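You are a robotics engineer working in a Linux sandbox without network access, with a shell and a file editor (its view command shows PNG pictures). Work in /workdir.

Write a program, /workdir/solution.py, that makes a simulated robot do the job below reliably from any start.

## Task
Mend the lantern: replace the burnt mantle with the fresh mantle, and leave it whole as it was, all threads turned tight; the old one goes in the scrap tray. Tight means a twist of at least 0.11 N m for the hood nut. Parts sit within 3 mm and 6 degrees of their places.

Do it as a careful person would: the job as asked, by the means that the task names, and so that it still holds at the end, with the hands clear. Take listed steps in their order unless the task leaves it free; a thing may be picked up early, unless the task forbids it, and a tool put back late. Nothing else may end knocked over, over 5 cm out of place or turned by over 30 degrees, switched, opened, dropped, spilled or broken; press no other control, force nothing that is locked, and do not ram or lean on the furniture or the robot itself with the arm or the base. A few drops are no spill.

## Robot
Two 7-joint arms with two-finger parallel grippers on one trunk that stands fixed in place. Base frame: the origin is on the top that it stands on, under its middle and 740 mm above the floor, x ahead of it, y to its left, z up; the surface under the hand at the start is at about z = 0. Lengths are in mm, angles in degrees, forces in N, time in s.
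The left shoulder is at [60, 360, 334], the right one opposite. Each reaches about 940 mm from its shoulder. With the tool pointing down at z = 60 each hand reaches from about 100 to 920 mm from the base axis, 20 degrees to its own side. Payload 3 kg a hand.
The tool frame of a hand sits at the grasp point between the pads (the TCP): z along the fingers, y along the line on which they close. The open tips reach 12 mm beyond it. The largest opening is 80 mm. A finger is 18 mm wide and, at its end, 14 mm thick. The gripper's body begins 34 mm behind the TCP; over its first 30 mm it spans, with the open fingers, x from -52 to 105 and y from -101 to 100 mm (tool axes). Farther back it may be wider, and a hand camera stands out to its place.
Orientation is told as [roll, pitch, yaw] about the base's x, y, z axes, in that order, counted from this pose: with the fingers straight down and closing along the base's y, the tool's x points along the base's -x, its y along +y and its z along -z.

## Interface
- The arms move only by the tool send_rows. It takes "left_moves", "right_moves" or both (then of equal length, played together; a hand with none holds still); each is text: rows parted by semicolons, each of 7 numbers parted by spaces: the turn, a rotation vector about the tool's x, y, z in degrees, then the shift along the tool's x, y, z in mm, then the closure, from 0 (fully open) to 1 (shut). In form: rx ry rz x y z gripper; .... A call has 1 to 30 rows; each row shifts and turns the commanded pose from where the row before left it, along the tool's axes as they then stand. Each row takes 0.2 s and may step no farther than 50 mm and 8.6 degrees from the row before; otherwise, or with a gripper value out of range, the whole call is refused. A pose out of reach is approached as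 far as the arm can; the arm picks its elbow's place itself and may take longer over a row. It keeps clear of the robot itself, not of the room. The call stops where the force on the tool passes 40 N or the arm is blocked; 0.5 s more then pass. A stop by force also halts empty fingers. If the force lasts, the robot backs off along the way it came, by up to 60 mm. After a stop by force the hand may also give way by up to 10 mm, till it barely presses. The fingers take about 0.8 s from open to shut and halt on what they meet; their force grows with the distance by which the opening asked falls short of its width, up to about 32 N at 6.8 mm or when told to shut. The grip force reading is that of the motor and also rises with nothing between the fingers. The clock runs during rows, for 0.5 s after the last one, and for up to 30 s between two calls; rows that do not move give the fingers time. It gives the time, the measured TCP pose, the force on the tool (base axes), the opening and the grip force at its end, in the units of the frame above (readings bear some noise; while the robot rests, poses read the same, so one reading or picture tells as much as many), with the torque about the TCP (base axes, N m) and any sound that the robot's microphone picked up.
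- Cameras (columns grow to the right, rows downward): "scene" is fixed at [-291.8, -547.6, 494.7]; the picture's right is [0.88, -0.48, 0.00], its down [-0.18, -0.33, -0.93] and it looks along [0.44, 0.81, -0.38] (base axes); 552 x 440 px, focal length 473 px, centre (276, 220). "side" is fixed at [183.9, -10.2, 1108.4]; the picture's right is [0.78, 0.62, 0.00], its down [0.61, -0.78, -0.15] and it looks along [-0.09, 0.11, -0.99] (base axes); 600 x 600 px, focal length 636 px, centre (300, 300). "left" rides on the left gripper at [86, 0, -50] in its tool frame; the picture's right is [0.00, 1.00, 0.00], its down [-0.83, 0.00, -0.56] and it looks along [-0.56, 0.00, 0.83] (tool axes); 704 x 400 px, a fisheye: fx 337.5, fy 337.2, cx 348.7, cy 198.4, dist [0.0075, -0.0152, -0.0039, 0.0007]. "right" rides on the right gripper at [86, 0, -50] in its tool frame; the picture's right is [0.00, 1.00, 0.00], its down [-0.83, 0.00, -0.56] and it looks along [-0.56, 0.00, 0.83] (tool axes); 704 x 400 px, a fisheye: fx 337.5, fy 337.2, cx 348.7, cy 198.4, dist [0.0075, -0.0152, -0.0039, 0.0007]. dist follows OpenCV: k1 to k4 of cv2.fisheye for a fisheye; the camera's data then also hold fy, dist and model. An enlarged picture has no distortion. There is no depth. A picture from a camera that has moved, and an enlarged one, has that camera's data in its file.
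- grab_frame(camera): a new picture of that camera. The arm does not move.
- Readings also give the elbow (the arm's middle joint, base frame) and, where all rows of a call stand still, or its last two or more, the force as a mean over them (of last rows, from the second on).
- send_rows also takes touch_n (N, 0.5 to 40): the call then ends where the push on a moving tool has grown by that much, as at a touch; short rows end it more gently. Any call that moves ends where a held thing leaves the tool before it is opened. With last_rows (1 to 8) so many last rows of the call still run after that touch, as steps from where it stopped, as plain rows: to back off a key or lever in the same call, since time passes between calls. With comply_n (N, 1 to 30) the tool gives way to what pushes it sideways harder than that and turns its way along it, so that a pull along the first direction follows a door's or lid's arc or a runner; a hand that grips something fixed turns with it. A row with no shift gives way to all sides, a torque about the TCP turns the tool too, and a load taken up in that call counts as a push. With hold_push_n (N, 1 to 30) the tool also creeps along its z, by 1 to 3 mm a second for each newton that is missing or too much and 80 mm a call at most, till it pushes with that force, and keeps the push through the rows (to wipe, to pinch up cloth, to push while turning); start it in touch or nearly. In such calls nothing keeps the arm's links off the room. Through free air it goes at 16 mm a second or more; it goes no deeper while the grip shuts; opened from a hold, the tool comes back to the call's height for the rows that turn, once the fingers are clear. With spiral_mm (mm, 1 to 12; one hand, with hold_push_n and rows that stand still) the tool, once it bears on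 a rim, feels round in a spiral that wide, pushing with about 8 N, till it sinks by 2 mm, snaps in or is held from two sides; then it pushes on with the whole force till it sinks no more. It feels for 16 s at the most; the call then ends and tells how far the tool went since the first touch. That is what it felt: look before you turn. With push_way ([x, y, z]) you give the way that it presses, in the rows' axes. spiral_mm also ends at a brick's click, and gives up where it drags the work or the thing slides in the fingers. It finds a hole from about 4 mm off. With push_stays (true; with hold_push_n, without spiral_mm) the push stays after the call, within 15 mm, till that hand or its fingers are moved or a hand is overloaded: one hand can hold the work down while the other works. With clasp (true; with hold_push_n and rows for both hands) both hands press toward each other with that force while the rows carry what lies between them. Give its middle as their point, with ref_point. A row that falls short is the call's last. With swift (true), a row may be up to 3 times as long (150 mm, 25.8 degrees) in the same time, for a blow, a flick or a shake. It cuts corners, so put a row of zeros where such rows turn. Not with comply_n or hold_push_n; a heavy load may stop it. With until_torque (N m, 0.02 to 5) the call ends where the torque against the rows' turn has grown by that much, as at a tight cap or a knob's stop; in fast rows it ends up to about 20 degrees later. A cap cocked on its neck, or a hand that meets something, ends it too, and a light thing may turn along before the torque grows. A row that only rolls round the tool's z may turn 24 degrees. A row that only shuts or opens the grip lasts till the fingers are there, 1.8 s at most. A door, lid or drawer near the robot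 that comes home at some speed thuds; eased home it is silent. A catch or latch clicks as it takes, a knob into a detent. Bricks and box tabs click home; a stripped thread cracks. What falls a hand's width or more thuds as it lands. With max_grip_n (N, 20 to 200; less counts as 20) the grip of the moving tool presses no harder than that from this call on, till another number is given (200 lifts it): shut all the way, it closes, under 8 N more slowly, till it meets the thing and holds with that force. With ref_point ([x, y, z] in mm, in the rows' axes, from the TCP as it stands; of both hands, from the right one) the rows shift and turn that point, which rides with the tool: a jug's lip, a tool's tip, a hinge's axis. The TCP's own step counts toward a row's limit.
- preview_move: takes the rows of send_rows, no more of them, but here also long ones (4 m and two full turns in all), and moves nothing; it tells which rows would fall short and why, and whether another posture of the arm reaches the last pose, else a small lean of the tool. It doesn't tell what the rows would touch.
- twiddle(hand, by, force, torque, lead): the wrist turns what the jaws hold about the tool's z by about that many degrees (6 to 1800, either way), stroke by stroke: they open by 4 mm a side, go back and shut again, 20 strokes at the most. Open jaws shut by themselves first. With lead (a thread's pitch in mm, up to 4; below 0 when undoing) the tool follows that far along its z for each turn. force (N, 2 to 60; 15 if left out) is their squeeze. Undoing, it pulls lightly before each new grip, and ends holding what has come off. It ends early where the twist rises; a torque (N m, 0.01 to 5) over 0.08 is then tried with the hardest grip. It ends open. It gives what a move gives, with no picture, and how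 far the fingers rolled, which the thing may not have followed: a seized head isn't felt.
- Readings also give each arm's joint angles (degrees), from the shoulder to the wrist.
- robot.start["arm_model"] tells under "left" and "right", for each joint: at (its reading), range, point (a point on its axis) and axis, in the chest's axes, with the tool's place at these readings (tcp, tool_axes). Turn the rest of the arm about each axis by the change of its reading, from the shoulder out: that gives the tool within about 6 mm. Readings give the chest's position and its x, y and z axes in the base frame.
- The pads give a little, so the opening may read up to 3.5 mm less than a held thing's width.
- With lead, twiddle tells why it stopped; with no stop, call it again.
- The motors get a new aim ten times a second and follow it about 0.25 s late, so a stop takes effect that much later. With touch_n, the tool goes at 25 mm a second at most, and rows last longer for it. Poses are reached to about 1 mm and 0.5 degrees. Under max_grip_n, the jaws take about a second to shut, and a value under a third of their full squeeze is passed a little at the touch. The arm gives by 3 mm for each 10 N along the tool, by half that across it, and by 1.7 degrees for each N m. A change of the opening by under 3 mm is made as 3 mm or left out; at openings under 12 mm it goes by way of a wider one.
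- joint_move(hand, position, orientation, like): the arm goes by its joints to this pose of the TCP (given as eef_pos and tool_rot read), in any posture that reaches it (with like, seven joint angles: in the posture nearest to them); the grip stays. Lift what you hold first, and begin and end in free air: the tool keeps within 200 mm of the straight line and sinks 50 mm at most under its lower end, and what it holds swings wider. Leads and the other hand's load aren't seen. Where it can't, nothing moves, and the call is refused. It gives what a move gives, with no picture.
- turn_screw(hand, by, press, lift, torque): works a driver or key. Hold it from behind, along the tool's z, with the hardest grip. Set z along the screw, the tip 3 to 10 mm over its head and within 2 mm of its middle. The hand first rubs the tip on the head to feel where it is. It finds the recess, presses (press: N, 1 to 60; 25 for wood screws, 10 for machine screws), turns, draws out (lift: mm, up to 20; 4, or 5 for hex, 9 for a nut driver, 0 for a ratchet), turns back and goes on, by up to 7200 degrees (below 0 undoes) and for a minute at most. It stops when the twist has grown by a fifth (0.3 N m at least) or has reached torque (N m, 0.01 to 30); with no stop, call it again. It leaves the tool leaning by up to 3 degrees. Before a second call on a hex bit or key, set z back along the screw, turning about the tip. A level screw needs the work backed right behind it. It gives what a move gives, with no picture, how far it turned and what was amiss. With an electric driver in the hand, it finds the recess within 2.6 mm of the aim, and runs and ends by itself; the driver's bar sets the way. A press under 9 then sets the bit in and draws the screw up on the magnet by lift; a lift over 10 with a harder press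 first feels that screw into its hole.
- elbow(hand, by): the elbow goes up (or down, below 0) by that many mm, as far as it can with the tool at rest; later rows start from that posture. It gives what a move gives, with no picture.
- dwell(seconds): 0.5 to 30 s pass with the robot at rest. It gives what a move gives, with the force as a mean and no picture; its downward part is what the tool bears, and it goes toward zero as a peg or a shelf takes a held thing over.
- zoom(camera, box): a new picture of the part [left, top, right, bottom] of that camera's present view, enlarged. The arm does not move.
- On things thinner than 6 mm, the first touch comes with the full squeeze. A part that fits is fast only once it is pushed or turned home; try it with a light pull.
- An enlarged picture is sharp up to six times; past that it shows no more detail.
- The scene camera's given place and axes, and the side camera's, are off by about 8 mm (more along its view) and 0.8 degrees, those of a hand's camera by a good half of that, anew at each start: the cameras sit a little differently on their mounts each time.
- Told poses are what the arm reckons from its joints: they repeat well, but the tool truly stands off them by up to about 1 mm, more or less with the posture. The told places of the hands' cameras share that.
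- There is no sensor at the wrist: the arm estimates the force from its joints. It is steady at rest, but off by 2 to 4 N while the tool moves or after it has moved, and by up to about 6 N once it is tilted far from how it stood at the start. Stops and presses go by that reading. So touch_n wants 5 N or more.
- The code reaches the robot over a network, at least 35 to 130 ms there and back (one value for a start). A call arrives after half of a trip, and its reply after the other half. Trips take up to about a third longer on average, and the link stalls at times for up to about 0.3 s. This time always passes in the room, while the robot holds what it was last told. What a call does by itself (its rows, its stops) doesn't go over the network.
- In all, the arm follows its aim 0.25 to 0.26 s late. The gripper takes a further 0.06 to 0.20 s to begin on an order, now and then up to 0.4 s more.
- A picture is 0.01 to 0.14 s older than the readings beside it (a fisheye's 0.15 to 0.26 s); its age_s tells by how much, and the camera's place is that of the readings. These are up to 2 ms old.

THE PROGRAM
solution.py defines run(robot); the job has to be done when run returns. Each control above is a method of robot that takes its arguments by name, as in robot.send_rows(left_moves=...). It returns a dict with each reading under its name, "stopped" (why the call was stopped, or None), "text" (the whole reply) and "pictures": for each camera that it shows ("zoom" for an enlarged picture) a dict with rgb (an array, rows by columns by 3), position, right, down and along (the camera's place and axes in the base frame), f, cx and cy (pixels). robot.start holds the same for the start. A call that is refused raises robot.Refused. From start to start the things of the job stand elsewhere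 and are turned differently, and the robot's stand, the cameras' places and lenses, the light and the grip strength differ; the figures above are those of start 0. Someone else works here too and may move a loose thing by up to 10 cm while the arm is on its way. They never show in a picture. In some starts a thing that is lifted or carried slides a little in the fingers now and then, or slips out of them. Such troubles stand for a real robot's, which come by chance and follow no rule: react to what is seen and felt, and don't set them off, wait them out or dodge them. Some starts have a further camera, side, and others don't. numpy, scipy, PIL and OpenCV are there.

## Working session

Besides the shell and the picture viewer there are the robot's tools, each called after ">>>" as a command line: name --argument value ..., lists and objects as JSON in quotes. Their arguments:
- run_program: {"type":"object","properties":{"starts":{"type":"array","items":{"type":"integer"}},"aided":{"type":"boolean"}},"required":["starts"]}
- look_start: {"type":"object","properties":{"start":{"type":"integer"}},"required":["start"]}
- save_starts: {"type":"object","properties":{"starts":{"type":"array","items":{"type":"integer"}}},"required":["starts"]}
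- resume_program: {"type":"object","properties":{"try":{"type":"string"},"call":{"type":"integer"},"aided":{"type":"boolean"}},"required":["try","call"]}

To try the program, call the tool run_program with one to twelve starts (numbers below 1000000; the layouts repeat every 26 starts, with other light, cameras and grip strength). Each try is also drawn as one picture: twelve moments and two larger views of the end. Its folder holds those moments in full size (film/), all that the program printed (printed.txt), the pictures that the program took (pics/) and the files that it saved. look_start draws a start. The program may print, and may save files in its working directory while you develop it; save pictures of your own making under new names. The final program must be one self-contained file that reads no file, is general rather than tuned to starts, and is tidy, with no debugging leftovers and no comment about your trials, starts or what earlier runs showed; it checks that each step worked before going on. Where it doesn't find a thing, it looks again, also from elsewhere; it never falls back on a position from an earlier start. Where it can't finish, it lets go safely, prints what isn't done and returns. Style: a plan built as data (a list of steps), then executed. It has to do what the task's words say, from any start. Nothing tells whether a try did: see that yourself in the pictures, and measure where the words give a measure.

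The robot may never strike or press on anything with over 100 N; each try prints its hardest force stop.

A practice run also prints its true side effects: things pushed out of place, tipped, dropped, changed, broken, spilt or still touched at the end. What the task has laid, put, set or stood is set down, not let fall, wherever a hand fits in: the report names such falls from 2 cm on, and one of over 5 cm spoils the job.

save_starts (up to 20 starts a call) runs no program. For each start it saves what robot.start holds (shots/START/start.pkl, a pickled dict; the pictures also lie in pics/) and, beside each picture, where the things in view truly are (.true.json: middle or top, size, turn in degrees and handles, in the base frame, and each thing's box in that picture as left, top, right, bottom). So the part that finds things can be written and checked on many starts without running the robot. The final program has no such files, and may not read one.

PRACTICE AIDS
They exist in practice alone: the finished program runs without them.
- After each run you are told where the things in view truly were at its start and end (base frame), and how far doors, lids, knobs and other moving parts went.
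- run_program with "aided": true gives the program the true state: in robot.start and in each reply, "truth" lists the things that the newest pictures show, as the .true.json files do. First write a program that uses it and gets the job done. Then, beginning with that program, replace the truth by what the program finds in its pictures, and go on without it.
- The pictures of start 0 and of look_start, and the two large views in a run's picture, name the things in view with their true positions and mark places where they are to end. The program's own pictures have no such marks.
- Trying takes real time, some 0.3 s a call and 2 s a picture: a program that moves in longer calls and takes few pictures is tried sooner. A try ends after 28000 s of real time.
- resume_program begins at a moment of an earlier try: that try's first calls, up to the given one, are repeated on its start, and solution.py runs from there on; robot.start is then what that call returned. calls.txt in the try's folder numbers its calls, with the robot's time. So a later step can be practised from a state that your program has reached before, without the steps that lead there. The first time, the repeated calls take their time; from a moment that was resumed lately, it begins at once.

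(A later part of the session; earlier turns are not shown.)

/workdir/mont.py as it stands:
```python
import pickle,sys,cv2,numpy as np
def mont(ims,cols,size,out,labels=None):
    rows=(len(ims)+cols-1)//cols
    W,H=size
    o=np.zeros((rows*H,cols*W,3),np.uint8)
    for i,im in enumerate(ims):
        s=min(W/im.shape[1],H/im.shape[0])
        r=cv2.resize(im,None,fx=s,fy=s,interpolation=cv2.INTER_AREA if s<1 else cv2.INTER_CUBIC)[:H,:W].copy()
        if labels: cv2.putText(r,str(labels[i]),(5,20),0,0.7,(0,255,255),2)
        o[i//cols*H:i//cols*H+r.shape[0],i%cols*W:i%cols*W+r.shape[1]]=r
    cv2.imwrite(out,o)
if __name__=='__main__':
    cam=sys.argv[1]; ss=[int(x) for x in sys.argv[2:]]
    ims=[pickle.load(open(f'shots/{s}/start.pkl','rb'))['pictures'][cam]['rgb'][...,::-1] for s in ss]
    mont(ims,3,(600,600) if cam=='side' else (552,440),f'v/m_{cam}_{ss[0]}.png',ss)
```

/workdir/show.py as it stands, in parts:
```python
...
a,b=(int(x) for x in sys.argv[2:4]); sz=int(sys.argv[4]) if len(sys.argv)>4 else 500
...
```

```bash
cd /workdir; ls; cat lib0.py; cat log.sh; cat show.py; ls runs shots
```

```text
e.py
lib0.py
log.sh
mont.py
pics
runs
shots
show.py
solution.py
start0
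summ.py
v
import numpy as np, cv2, pickle, time
from scipy.spatial.transform import Rotation as Rot
R0=np.diag([-1.,1,-1])
def unit(v):
    v=np.asarray(v,float); return v/np.linalg.norm(v)
def rpy2R(a): return Rot.from_euler('xyz',a,degrees=True).as_matrix()@R0
def R2rpy(R): return Rot.from_matrix(R@R0).as_euler('xyz',degrees=True)
def rotv(v): return Rot.from_rotvec(v,degrees=True).as_matrix()
def toolR(head,tilt):
    """camera side of the hand faces heading (deg); fingers lean by tilt toward heading"""
    return rotv([0,0,head-180])@rotv([0,tilt,0])@R0
CAMP=np.array([86,0,-50.]); CAMR=np.array([[0,1,0],[-0.826,0,-0.5636],[-0.5636,0,0.826]]).T
class Arm:
    def __init__(s,st,h):
        m=st['arm_model'][h]; s.h=h
        c=np.array(st['chest position']); s.at=np.array(m['at']); s.rng=np.array(m['range'])
        s.P=np.array(m['point'])+c; s.A=np.array([unit(a) for a in m['axis']]); s.tcp=np.array(m['tcp'])+c
        s.R=Rot.from_matrix(np.array(m['tool_axes']).T).as_matrix()
    def fk(s,q):
        R=np.eye(3);t=np.zeros(3);P=[];A=[]
        for i in range(7):
            P.append(R@s.P[i]+t);A.append(R@s.A[i])
            r=rotv(s.A[i]*(q[i]-s.at[i])); t=t+R@(s.P[i]-r@s.P[i]); R=R@r
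        return R@s.tcp+t,R@s.R,np.array(P),np.array(A)
    def ik(s,p,R,q0,n=60):
        q=np.array(q0,float); mid=s.rng.mean(1); half=(s.rng[:,1]-s.rng[:,0])/2
        for k in range(n):
            t,r,P,A=s.fk(q)
            e=np.r_[(p-t)/300,Rot.from_matrix(R@r.T).as_rotvec()]
            if np.abs(e).max()<1e-3 and k>n//2: break
            J=np.r_[np.cross(A,t-P).T/300,A.T]
            Ji=J.T@np.linalg.inv(J@J.T+1e-3*np.eye(6))
            g=-((q-mid)/half)**5*0.3*(k<n//2)
            d=Ji@e+(np.eye(7)-Ji@J)@g
            d*=min(1,0.4/np.abs(d).max())
            q=np.clip(q+np.degrees(d),s.rng[:,0]+3,s.rng[:,1]-3)
        return q,np.abs(e).max()<3e-3
class Bot:
    def __init__(s,robot):
        s.r=robot; s.o=robot.start; s.arm={h:Arm(robot.start,h) for h in('left','right')} if 'arm_model' in robot.start else None
        s.grip={h:1-s.o[h+'_grip_width']/80 if s.o[h+'_finger_force']<5 else 1 for h in('left','right')}
        s.grip={h:float(np.clip(v,0,1)) for h,v in s.grip.items()}
    def pose(s,h): return np.array(s.o[h+'_eef_pos']),rpy2R(s.o[h+'_tool_rot'])
    def q(s,h): return np.array(s.o[h+'_joint angles'])
    def say(s,h,tag):
        o=s.o
        extra=[l for l in o['text'].split('\n') if not l.startswith(('left_','right_','chest','time','left joints','right joints'))]
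        print(f"{tag:14s} t={o['time']} p={o[h+'_eef_pos']} r={o[h+'_tool_rot']} F={o[h+'_force']} M={o[h+'_moment']} w={o[h+'_grip_width']} g={o[h+'_finger_force']} q={o[h+'_joint angles']}",o['stopped'],extra)
    def rows(s,h,p,R,step=30,turn=6):
        p0,r0=s.pose(h)
        rv=Rot.from_matrix(r0.T@R).as_rotvec(degrees=True)
        n=int(max(1,np.ceil(np.linalg.norm(p-p0)/step),np.ceil(np.linalg.norm(rv)/turn)))
        out=[];r=r0
        for i in range(n):
            out.append(list(rv/n)+list(r.T@(p-p0)/n)+[s.grip[h]]); r=r@rotv(rv/n)
        return out
    def send(s,h,rows,**k):
        for i in range(0,len(rows),30):
            s.o=s.r.send_rows(**{h+'_moves':';'.join(' '.join('%.3f'%v for v in r) for r in rows[i:i+30])},**k)
            if 'out of reach' in s.o['text']:
                s.say(h,'SHORT'); raise RuntimeError('short')
            if s.o['stopped']: break
    def line(s,h,p,R=None,step=30,turn=6,tag='line',**k):
        p=np.array(p,float)
        s.send(h,s.rows(h,p,s.pose(h)[1] if R is None else R,step,turn),**k); s.say(h,tag+str(np.round(p,1).tolist()))
    def jaw(s,h,w,**k):
        s.grip[h]=float(np.clip(1-w/80,0,1)); s.send(h,[[0]*6+[s.grip[h]]],**k); s.say(h,'jaw')
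    def jm(s,h,p,R,tag='jm',q0=None):
        p=np.array(p,float)
        q,ok=s.arm[h].ik(p,R,s.q(h) if q0 is None else q0)
        try:
            s.o=s.r.joint_move(hand=h,position=[float(v) for v in p],orientation=[float(v) for v in R2rpy(R)],like=[float(v) for v in q])
            s.say(h,tag); print('     like',np.round(q,1),ok); return True
        except s.r.Refused as e:
            print('refused',tag,e,np.round(q),ok); raise
    def look(s,h,eye,target,flip=False,**k):
        al=unit(np.array(target,float)-eye); right=unit(np.cross(al,[0,0,1.]))*(-1 if flip else 1)
        C=np.array([right,np.cross(al,right),al]).T
        R=C@np.linalg.inv(CAMR); R=Rot.from_matrix(R).as_matrix()
        return s.jm(h,np.array(eye,float)-R@CAMP,R,**k)
    def grab(s,c): return s.r.grab_frame(camera=c)['pictures'][c]
    def campose(s,h):
        p,R=s.pose(h)
        C=R@CAMR
        return dict(s.r.start['pictures'].get(h,FISH),position=p+R@CAMP,right=C[:,0],down=C[:,1],along=C[:,2])
    def zoom(s,c,p,rad):
        cam=s.campose(c) if c in('left','right') else s.r.start['pictures'][c]
        u,v=proj(cam,p); r=max(cam['f']*rad/np.linalg.norm(np.array(p)-cam['position']),20)
        H,W=(400,704) if c in('left','right') else cam['rgb'].shape[:2]
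        box=[int(np.clip(x,0,m)) for x,m in((u-r,W),(v-r,H),(u+r,W),(v+r,H))]
        try:
            o=s.r.zoom(camera=c,box=box); print('zoom',c,box,o['text'][:60],o['pictures']['zoom']['rgb'].shape); return o['pictures']['zoom']
        except s.r.Refused as e: print('zoom refused',box,e)
FISH=dict(f=337.5,fy=337.2,cx=348.7,cy=198.4,dist=[0.0075,-0.0152,-0.0039,0.0007],model='fisheye')
def proj(c,p):
    d=np.asarray(p,float)-c['position']; x,y,z=d@c['right'],d@c['down'],d@c['along']
    if c.get('model')=='fisheye':
        r=np.hypot(x,y)+1e-9; th=np.arctan2(r,z); k=c['dist']; td=th*(1+k[0]*th**2+k[1]*th**4+k[2]*th**6+k[3]*th**8)
        return c['cx']+c['f']*td*x/r,c['cy']+c['fy']*td*y/r
    return c['cx']+c['f']*x/z,c['cy']+c['f']*y/z
def tr(b,cam='side',names=None):
    o=b.r.grab_frame(camera=cam)
    print('   TRUTH',[(t['name'],t.get('centre'),t['yaw'],t.get('tilt')) for t in o['truth'] if t['name'] not in('leaflet','scrap tray inside') and (names is None or any(n in t['name'] for n in names))])
def where(b,name):
    for cam in('side','scene','right'):
        for t in b.r.grab_frame(camera=cam)['truth']:
            if t['name']==name: return np.array(t['centre'][:2]+[0.])
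#!/bin/bash
d=${1:-$(ls -d runs/* | tail -1)}; echo $d; cut -c1-${W:-330} $d/printed.txt | grep -v '^zoom\|^     like' | sed 's/ M=\[[^]]*\]//; s/None \[\]//' | sed "${Q:-s/ q=\[[^]]*\]//}"
import cv2,glob,sys,json,os
from mont import mont
d=sys.argv[1] if sys.argv[1]!='-' else sorted(glob.glob('runs/*'),key=lambda s:int(s.split('/')[1].split('_')[0]))[-1]
fs=[f for f in sorted(glob.glob(d+'/pics/*.png')) if not os.path.basename(f).startswith('000')]
a,b=(int(x) for x in sys.argv[2:4]); sz=int(sys.argv[4]) if len(sys.argv)>4 else 500
print(len(fs)); fs=fs[a:b]
ims=[]
for f in fs:
    im=cv2.imread(f); c=json.load(open(f[:-3]+'json'))
    ims.append(im[::-1,::-1] if c['down'][2]>0.3 else im)
mont(ims,int(sys.argv[5]) if len(sys.argv)>5 else 3,(sz,sz),'v/a.png',[os.path.basename(f)[:-4] for f in fs])
runs:
003_start11
005_start1
006_start1
007_start1
008_start1
009_start1
010_start1
011_start1
012_start1
013_start1
014_start1
015_start1

shots:
0
1
10
1000
11
12
13
14
15
16
17
18
19
2
20
21
22
23
24
25
26
28
3
34
4
45
5
54
6
7
8
9
```

View /workdir/start0/pics/000_scene.png

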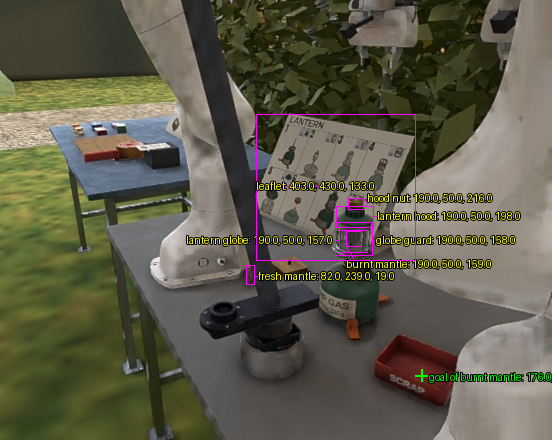

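```bash
cd /workdir; cat summ.py; cat mont.py; python3 - <<'E'
import json,glob
for s in range(26):
    T={}
    for f in glob.glob(f'shots/{s}/pics/*.true.json'):
        j=json.load(open(f))
        for t in (j if isinstance(j,list) else j.get('things',j)):
            T[t['name']]=t
    print(s,{k:(v.get('centre') or v.get('top'),v.get('yaw'),v.get('tilt')) for k,v in T.items() if k in('hood nut','fresh mantle','scrap tray','leaflet','lantern base') or 'block' in k or 'stand' in k})
print(json.dumps(T,indent=0)[:200]); print(list(T))
E
ls runs/013_start1/pics | head -100
```

```text
import pickle,json,glob,sys,os
import numpy as np
for s in sorted(int(x) for x in os.listdir('shots')):
    d=pickle.load(open(f'shots/{s}/start.pkl','rb'))
    t={x['name']:x for x in json.load(open(f'shots/{s}/pics/000_scene.true.json'))['things']}
    def c(n):
        x=t.get(n)
        if not x: return None
        return [int(v) for v in x.get('centre',x.get('top'))],int(x['yaw'])
    print(s,list(d['pictures']),'L',d['left_eef_pos'],'R',d['right_eef_pos'],'chest',d['chest position'])
    print('   fresh',c('fresh mantle'),'nut',c('hood nut'),'tray',c('scrap tray inside'),'leaf',c('leaflet'),'scene',d['pictures']['scene']['position'], d['pictures']['scene']['rgb'].shape, d['pictures']['scene']['f'])
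    print('   ',[(n,x['size']) for n,x in t.items()])
import pickle,sys,cv2,numpy as np
def mont(ims,cols,size,out,labels=None):
    rows=(len(ims)+cols-1)//cols
    W,H=size
    o=np.zeros((rows*H,cols*W,3),np.uint8)
    for i,im in enumerate(ims):
        s=min(W/im.shape[1],H/im.shape[0])
        r=cv2.resize(im,None,fx=s,fy=s,interpolation=cv2.INTER_AREA if s<1 else cv2.INTER_CUBIC)[:H,:W].copy()
        if labels: cv2.putText(r,str(labels[i]),(5,20),0,0.7,(0,255,255),2)
        o[i//cols*H:i//cols*H+r.shape[0],i%cols*W:i%cols*W+r.shape[1]]=r
    cv2.imwrite(out,o)
if __name__=='__main__':
    cam=sys.argv[1]; ss=[int(x) for x in sys.argv[2:]]
    ims=[pickle.load(open(f'shots/{s}/start.pkl','rb'))['pictures'][cam]['rgb'][...,::-1] for s in ss]
    mont(ims,3,(600,600) if cam=='side' else (552,440),f'v/m_{cam}_{ss[0]}.png',ss)
0 {'fresh mantle': ([82.0, 239.0, 19.0], 140.0, 0), 'hood nut': ([190.0, 50.0, 216.0], -90.0, 0), 'leaflet': ([403.0, 430.0, 133.0], -77.0, 0)}
1 {'fresh mantle': ([223.0, 303.0, 19.0], 158.0, 0), 'hood nut': ([190.0, 50.0, 216.0], -90.0, 0), 'leaflet': ([556.0, 349.0, 133.0], -79.0, 0)}
2 {'fresh mantle': ([205.0, 295.0, 12.0], -25.0, 90), 'hood nut': ([190.0, 150.0, 216.0], -90.0, 0), 'leaflet': ([473.0, 413.0, 133.0], -105.0, 0), 'mantle block': ([224.0, 347.0, 13.0], -114.0, 0)}
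3 {'fresh mantle': ([233.0, 333.0, 19.0], -22.0, 0), 'hood nut': ([190.0, 50.0, 216.0], -90.0, 0), 'leaflet': ([494.0, 376.0, 133.0], -98.0, 0)}
4 {'fresh mantle': ([124.0, 184.0, 19.0], 54.0, 0), 'hood nut': ([170.0, 113.0, 216.0], -135.0, 0), 'leaflet': ([549.0, 77.0, 133.0], -132.0, 0)}
5 {'fresh mantle': ([217.0, -249.0, 19.0], -59.0, 0), 'hood nut': ([160.0, -100.0, 216.0], 90.0, 0)}
6 {'fresh mantle': ([223.0, 131.0, 19.0], 150.0, 0), 'hood nut': ([240.0, -150.0, 216.0], -90.0, 0), 'leaflet': ([559.0, 19.0, 133.0], -79.0, 0), 'scrap tray': ([242.0, -403.0, 15.0], -54.0, 0)}
7 {'fresh mantle': ([90.0, 174.0, 19.0], -29.0, 0), 'hood nut': ([190.0, 150.0, 216.0], -90.0, 0), 'leaflet': ([458.0, 515.0, 133.0], -97.0, 0)}
8 {'fresh mantle': ([199.0, -296.0, 31.0], -108.0, 0), 'hood nut': ([110.0, -150.0, 216.0], 90.0, 0)}
9 {'fresh mantle': ([228.0, -469.0, 19.0], 72.0, 0), 'hood nut': ([160.0, -200.0, 216.0], 90.0, 0)}
10 {'fresh mantle': ([139.0, 139.0, 19.0], 123.0, 0), 'hood nut': ([190.0, -150.0, 216.0], -90.0, 0), 'leaflet': ([559.0, 97.0, 133.0], -93.0, 0), 'scrap tray': ([282.0, -407.0, 15.0], -58.0, 0)}
11 {'fresh mantle': ([249.0, 262.0, 19.0], -177.0, 0), 'hood nut': ([190.0, 50.0, 216.0], -90.0, 0), 'leaflet': ([452.0, 374.0, 133.0], -98.0, 0)}
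12 {'fresh mantle': ([153.0, 254.0, 19.0], -5.0, 0), 'hood nut': ([140.0, 0.0, 216.0], -90.0, 0), 'leaflet': ([552.0, 199.0, 133.0], -91.0, 0)}
13 {'fresh mantle': ([289.0, 180.0, 19.0], 94.0, 0), 'hood nut': ([190.0, 50.0, 216.0], -90.0, 0), 'leaflet': ([580.0, 280.0, 133.0], -96.0, 0)}
14 {'fresh mantle': ([243.0, -217.0, 19.0], -72.0, 0), 'hood nut': ([160.0, 0.0, 216.0], 90.0, 0)}
15 {'fresh mantle': ([232.0, 66.0, 19.0], -45.0, 0), 'hood nut': ([190.0, -50.0, 216.0], -90.0, 0), 'leaflet': ([551.0, 234.0, 133.0], -82.0, 0), 'scrap tray': ([265.0, -231.0, 15.0], -99.0, 0)}
16 {'fresh mantle': ([188.0, 304.0, 19.0], -175.0, 0), 'hood nut': ([190.0, 150.0, 216.0], -90.0, 0), 'leaflet': ([445.0, 446.0, 133.0], -98.0, 0)}
17 {'fresh mantle': ([209.0, 302.0, 19.0], -16.0, 0), 'hood nut': ([190.0, 50.0, 216.0], -90.0, 0), 'leaflet': ([540.0, 210.0, 133.0], -81.0, 0)}
18 {'fresh mantle': ([299.0, 343.0, 19.0], 46.0, 0), 'hood nut': ([240.0, 200.0, 216.0], -90.0, 0), 'leaflet': ([440.0, 604.0, 133.0], -101.0, 0), 'mantle block': ([230.0, 400.0, 13.0], -90.0, 0), 'lantern base': ([259.0, 200.0, 113.0], -90.0, 0)}
19 {'fresh mantle': ([164.0, 35.0, 12.0], -34.0, 90), 'hood nut': ([254.0, 170.0, 216.0], 45.0, 0), 'lantern base': ([241.0, 183.0, 113.0], 45.0, 0)}
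20 {'fresh mantle': ([163.0, 80.0, 19.0], 17.0, 0), 'hood nut': ([240.0, -150.0, 216.0], -90.0, 0), 'leaflet': ([581.0, 114.0, 133.0], -85.0, 0), 'scrap tray': ([262.0, -330.0, 15.0], -120.0, 0), 'lantern base': ([259.0, -150.0, 113.0], -90.0, 0)}
21 {'fresh mantle': ([230.0, 273.0, 19.0], -39.0, 0), 'hood nut': ([190.0, 150.0, 216.0], -90.0, 0), 'leaflet': ([467.0, 426.0, 133.0], -95.0, 0)}
22 {'fresh mantle': ([128.0, -215.0, 19.0], -42.0, 0), 'hood nut': ([160.0, -100.0, 216.0], 90.0, 0)}
23 {'fresh mantle': ([153.0, -96.0, 19.0], 123.0, 0), 'hood nut': ([240.0, -200.0, 216.0], -90.0, 0), 'leaflet': ([567.0, 12.0, 133.0], -82.0, 0), 'scrap tray': ([305.0, -433.0, 15.0], -60.0, 0)}
24 {'fresh mantle': ([276.0, 337.0, 19.0], 143.0, 0), 'hood nut': ([240.0, 200.0, 216.0], -90.0, 0), 'leaflet': ([502.0, 506.0, 133.0], -86.0, 0), 'lantern base': ([259.0, 200.0, 113.0], -90.0, 0)}
25 {'fresh mantle': ([333.0, -167.0, 12.0], 176.0, 90), 'hood nut': ([160.0, -100.0, 216.0], 90.0, 0)}
{
"fresh mantle": {
"name": "fresh mantle",
"centre": [
333.0,
-167.0,
12.0
],
"size": [
25.0,
24.0,
38.0
],
"yaw": 176.0,
"tilt": 90,
"foot_top_z": [
-4.0,
27.0
],
"box": [
260,
-1,
288,
17
]
},
"lan
['fresh mantle', 'lantern globe', 'globe guard', 'lantern hood', 'hood nut', 'burnt mantle', 'scrap tray inside']
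204_zoom.json
204_zoom.png
206_side.json
206_side.png
215_zoom.json
215_zoom.png
218_side.json
218_side.png
221_side.json
221_side.png
224_side.json
224_side.png
227_side.json
227_side.png
230_side.json
230_side.png
239_zoom.json
239_zoom.png
242_side.json
242_side.png
245_side.json
245_side.png
248_side.json
248_side.png
251_side.json
251_side.png
252_zoom.json
252_zoom.png
255_side.json
255_side.png
258_side.json
258_side.png
```

View /workdir/start0/pics/000_side.png

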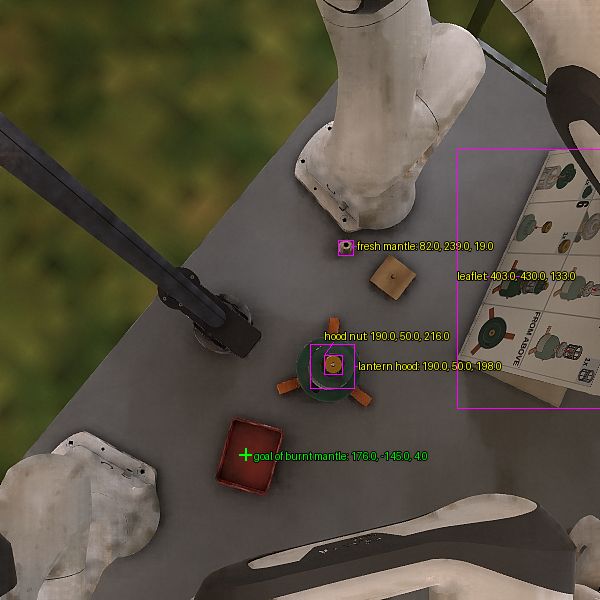

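```bash
cd /workdir; for r in 005 006 009 010 012; do echo $r; ls runs/${r}_start1/pics/*.png | xargs -n1 basename | tr '\n' ' '; echo; done; python3 show.py runs/009_start1 0 12 400 4
```

```text
005
000_left.png 000_right.png 000_scene.png 000_side.png 003_left.png 004_zoom.png 007_zoom.png 011_left.png 015_right.png 016_zoom.png 017_zoom.png 018_zoom.png 
006
000_left.png 000_right.png 000_scene.png 000_side.png 003_right.png 004_zoom.png 010_right.png 012_side.png 017_side.png 020_side.png 023_side.png 026_side.png 029_side.png 030_zoom.png 
009
034_zoom.png 036_zoom.png 041_zoom.png 050_zoom.png 053_zoom.png 059_zoom.png 060_zoom.png 067_zoom.png 071_zoom.png 072_zoom.png 074_right.png 075_zoom.png 079_zoom.png 080_zoom.png 081_zoom.png 082_side.png 
010
082_side.png 089_zoom.png 092_zoom.png 098_zoom.png 099_zoom.png 100_zoom.png 107_zoom.png 110_zoom.png 115_zoom.png 116_zoom.png 117_zoom.png 118_side.png 120_zoom.png 122_zoom.png 
012
139_zoom.png 143_zoom.png 146_zoom.png 149_side.png 152_side.png 153_zoom.png 154_side.png 158_zoom.png 164_zoom.png 167_side.png 170_zoom.png 171_side.png 172_side.png 176_zoom.png 182_zoom.png 185_side.png 188_zoom.png 189_side.png 190_side.png 198_zoom.png 201_side.png 202_zoom.png 
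16
```

View /workdir/v/a.png

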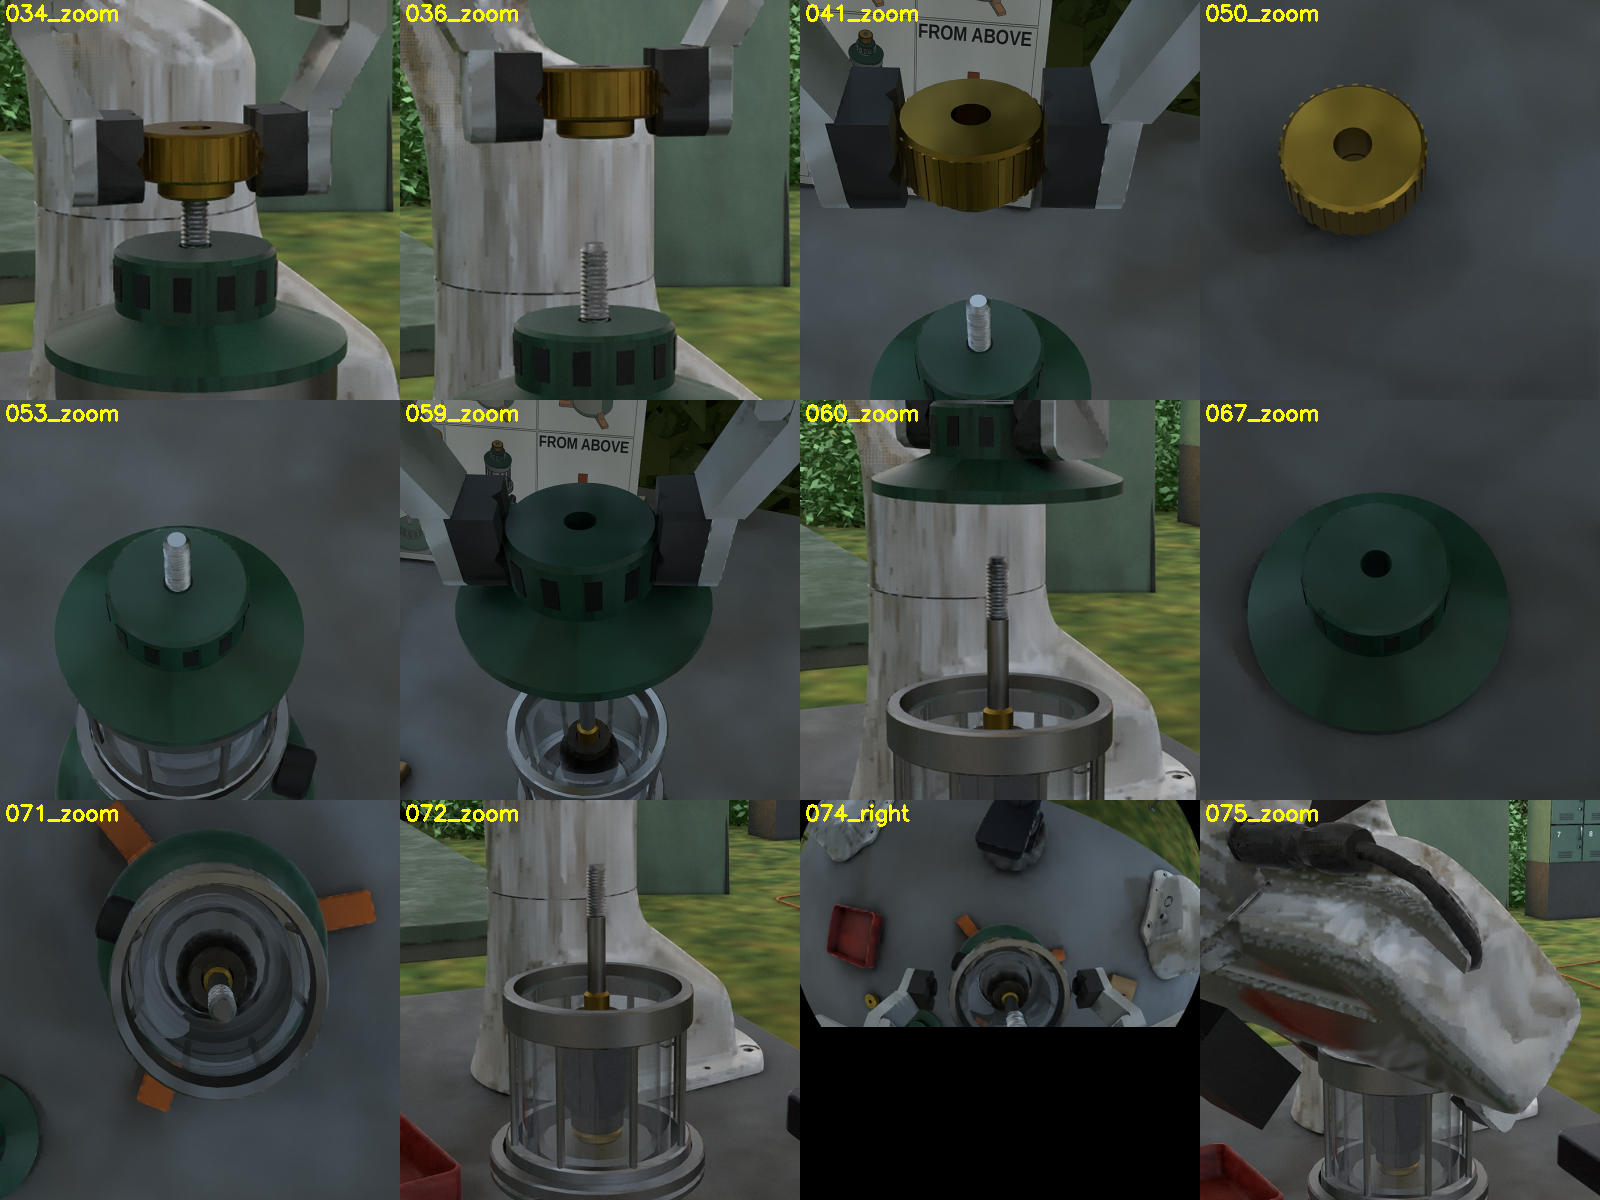

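```bash
cd /workdir; python3 show.py runs/010_start1 1 14 400 4; cp v/a.png v/b.png; python3 - <<'E'
import cv2,json
from mont import mont
fs=['139','143','146','153','158','164','170','176','182','188','198','202']
ims=[]
for f in fs:
    im=cv2.imread(f'runs/012_start1/pics/{f}_zoom.png'); c=json.load(open(f'runs/012_start1/pics/{f}_zoom.json'))
    ims.append(im[::-1,::-1] if c['down'][2]>0.3 else im)
mont(ims,4,(400,400),'v/a.png',fs)
E
```

```text
14
```

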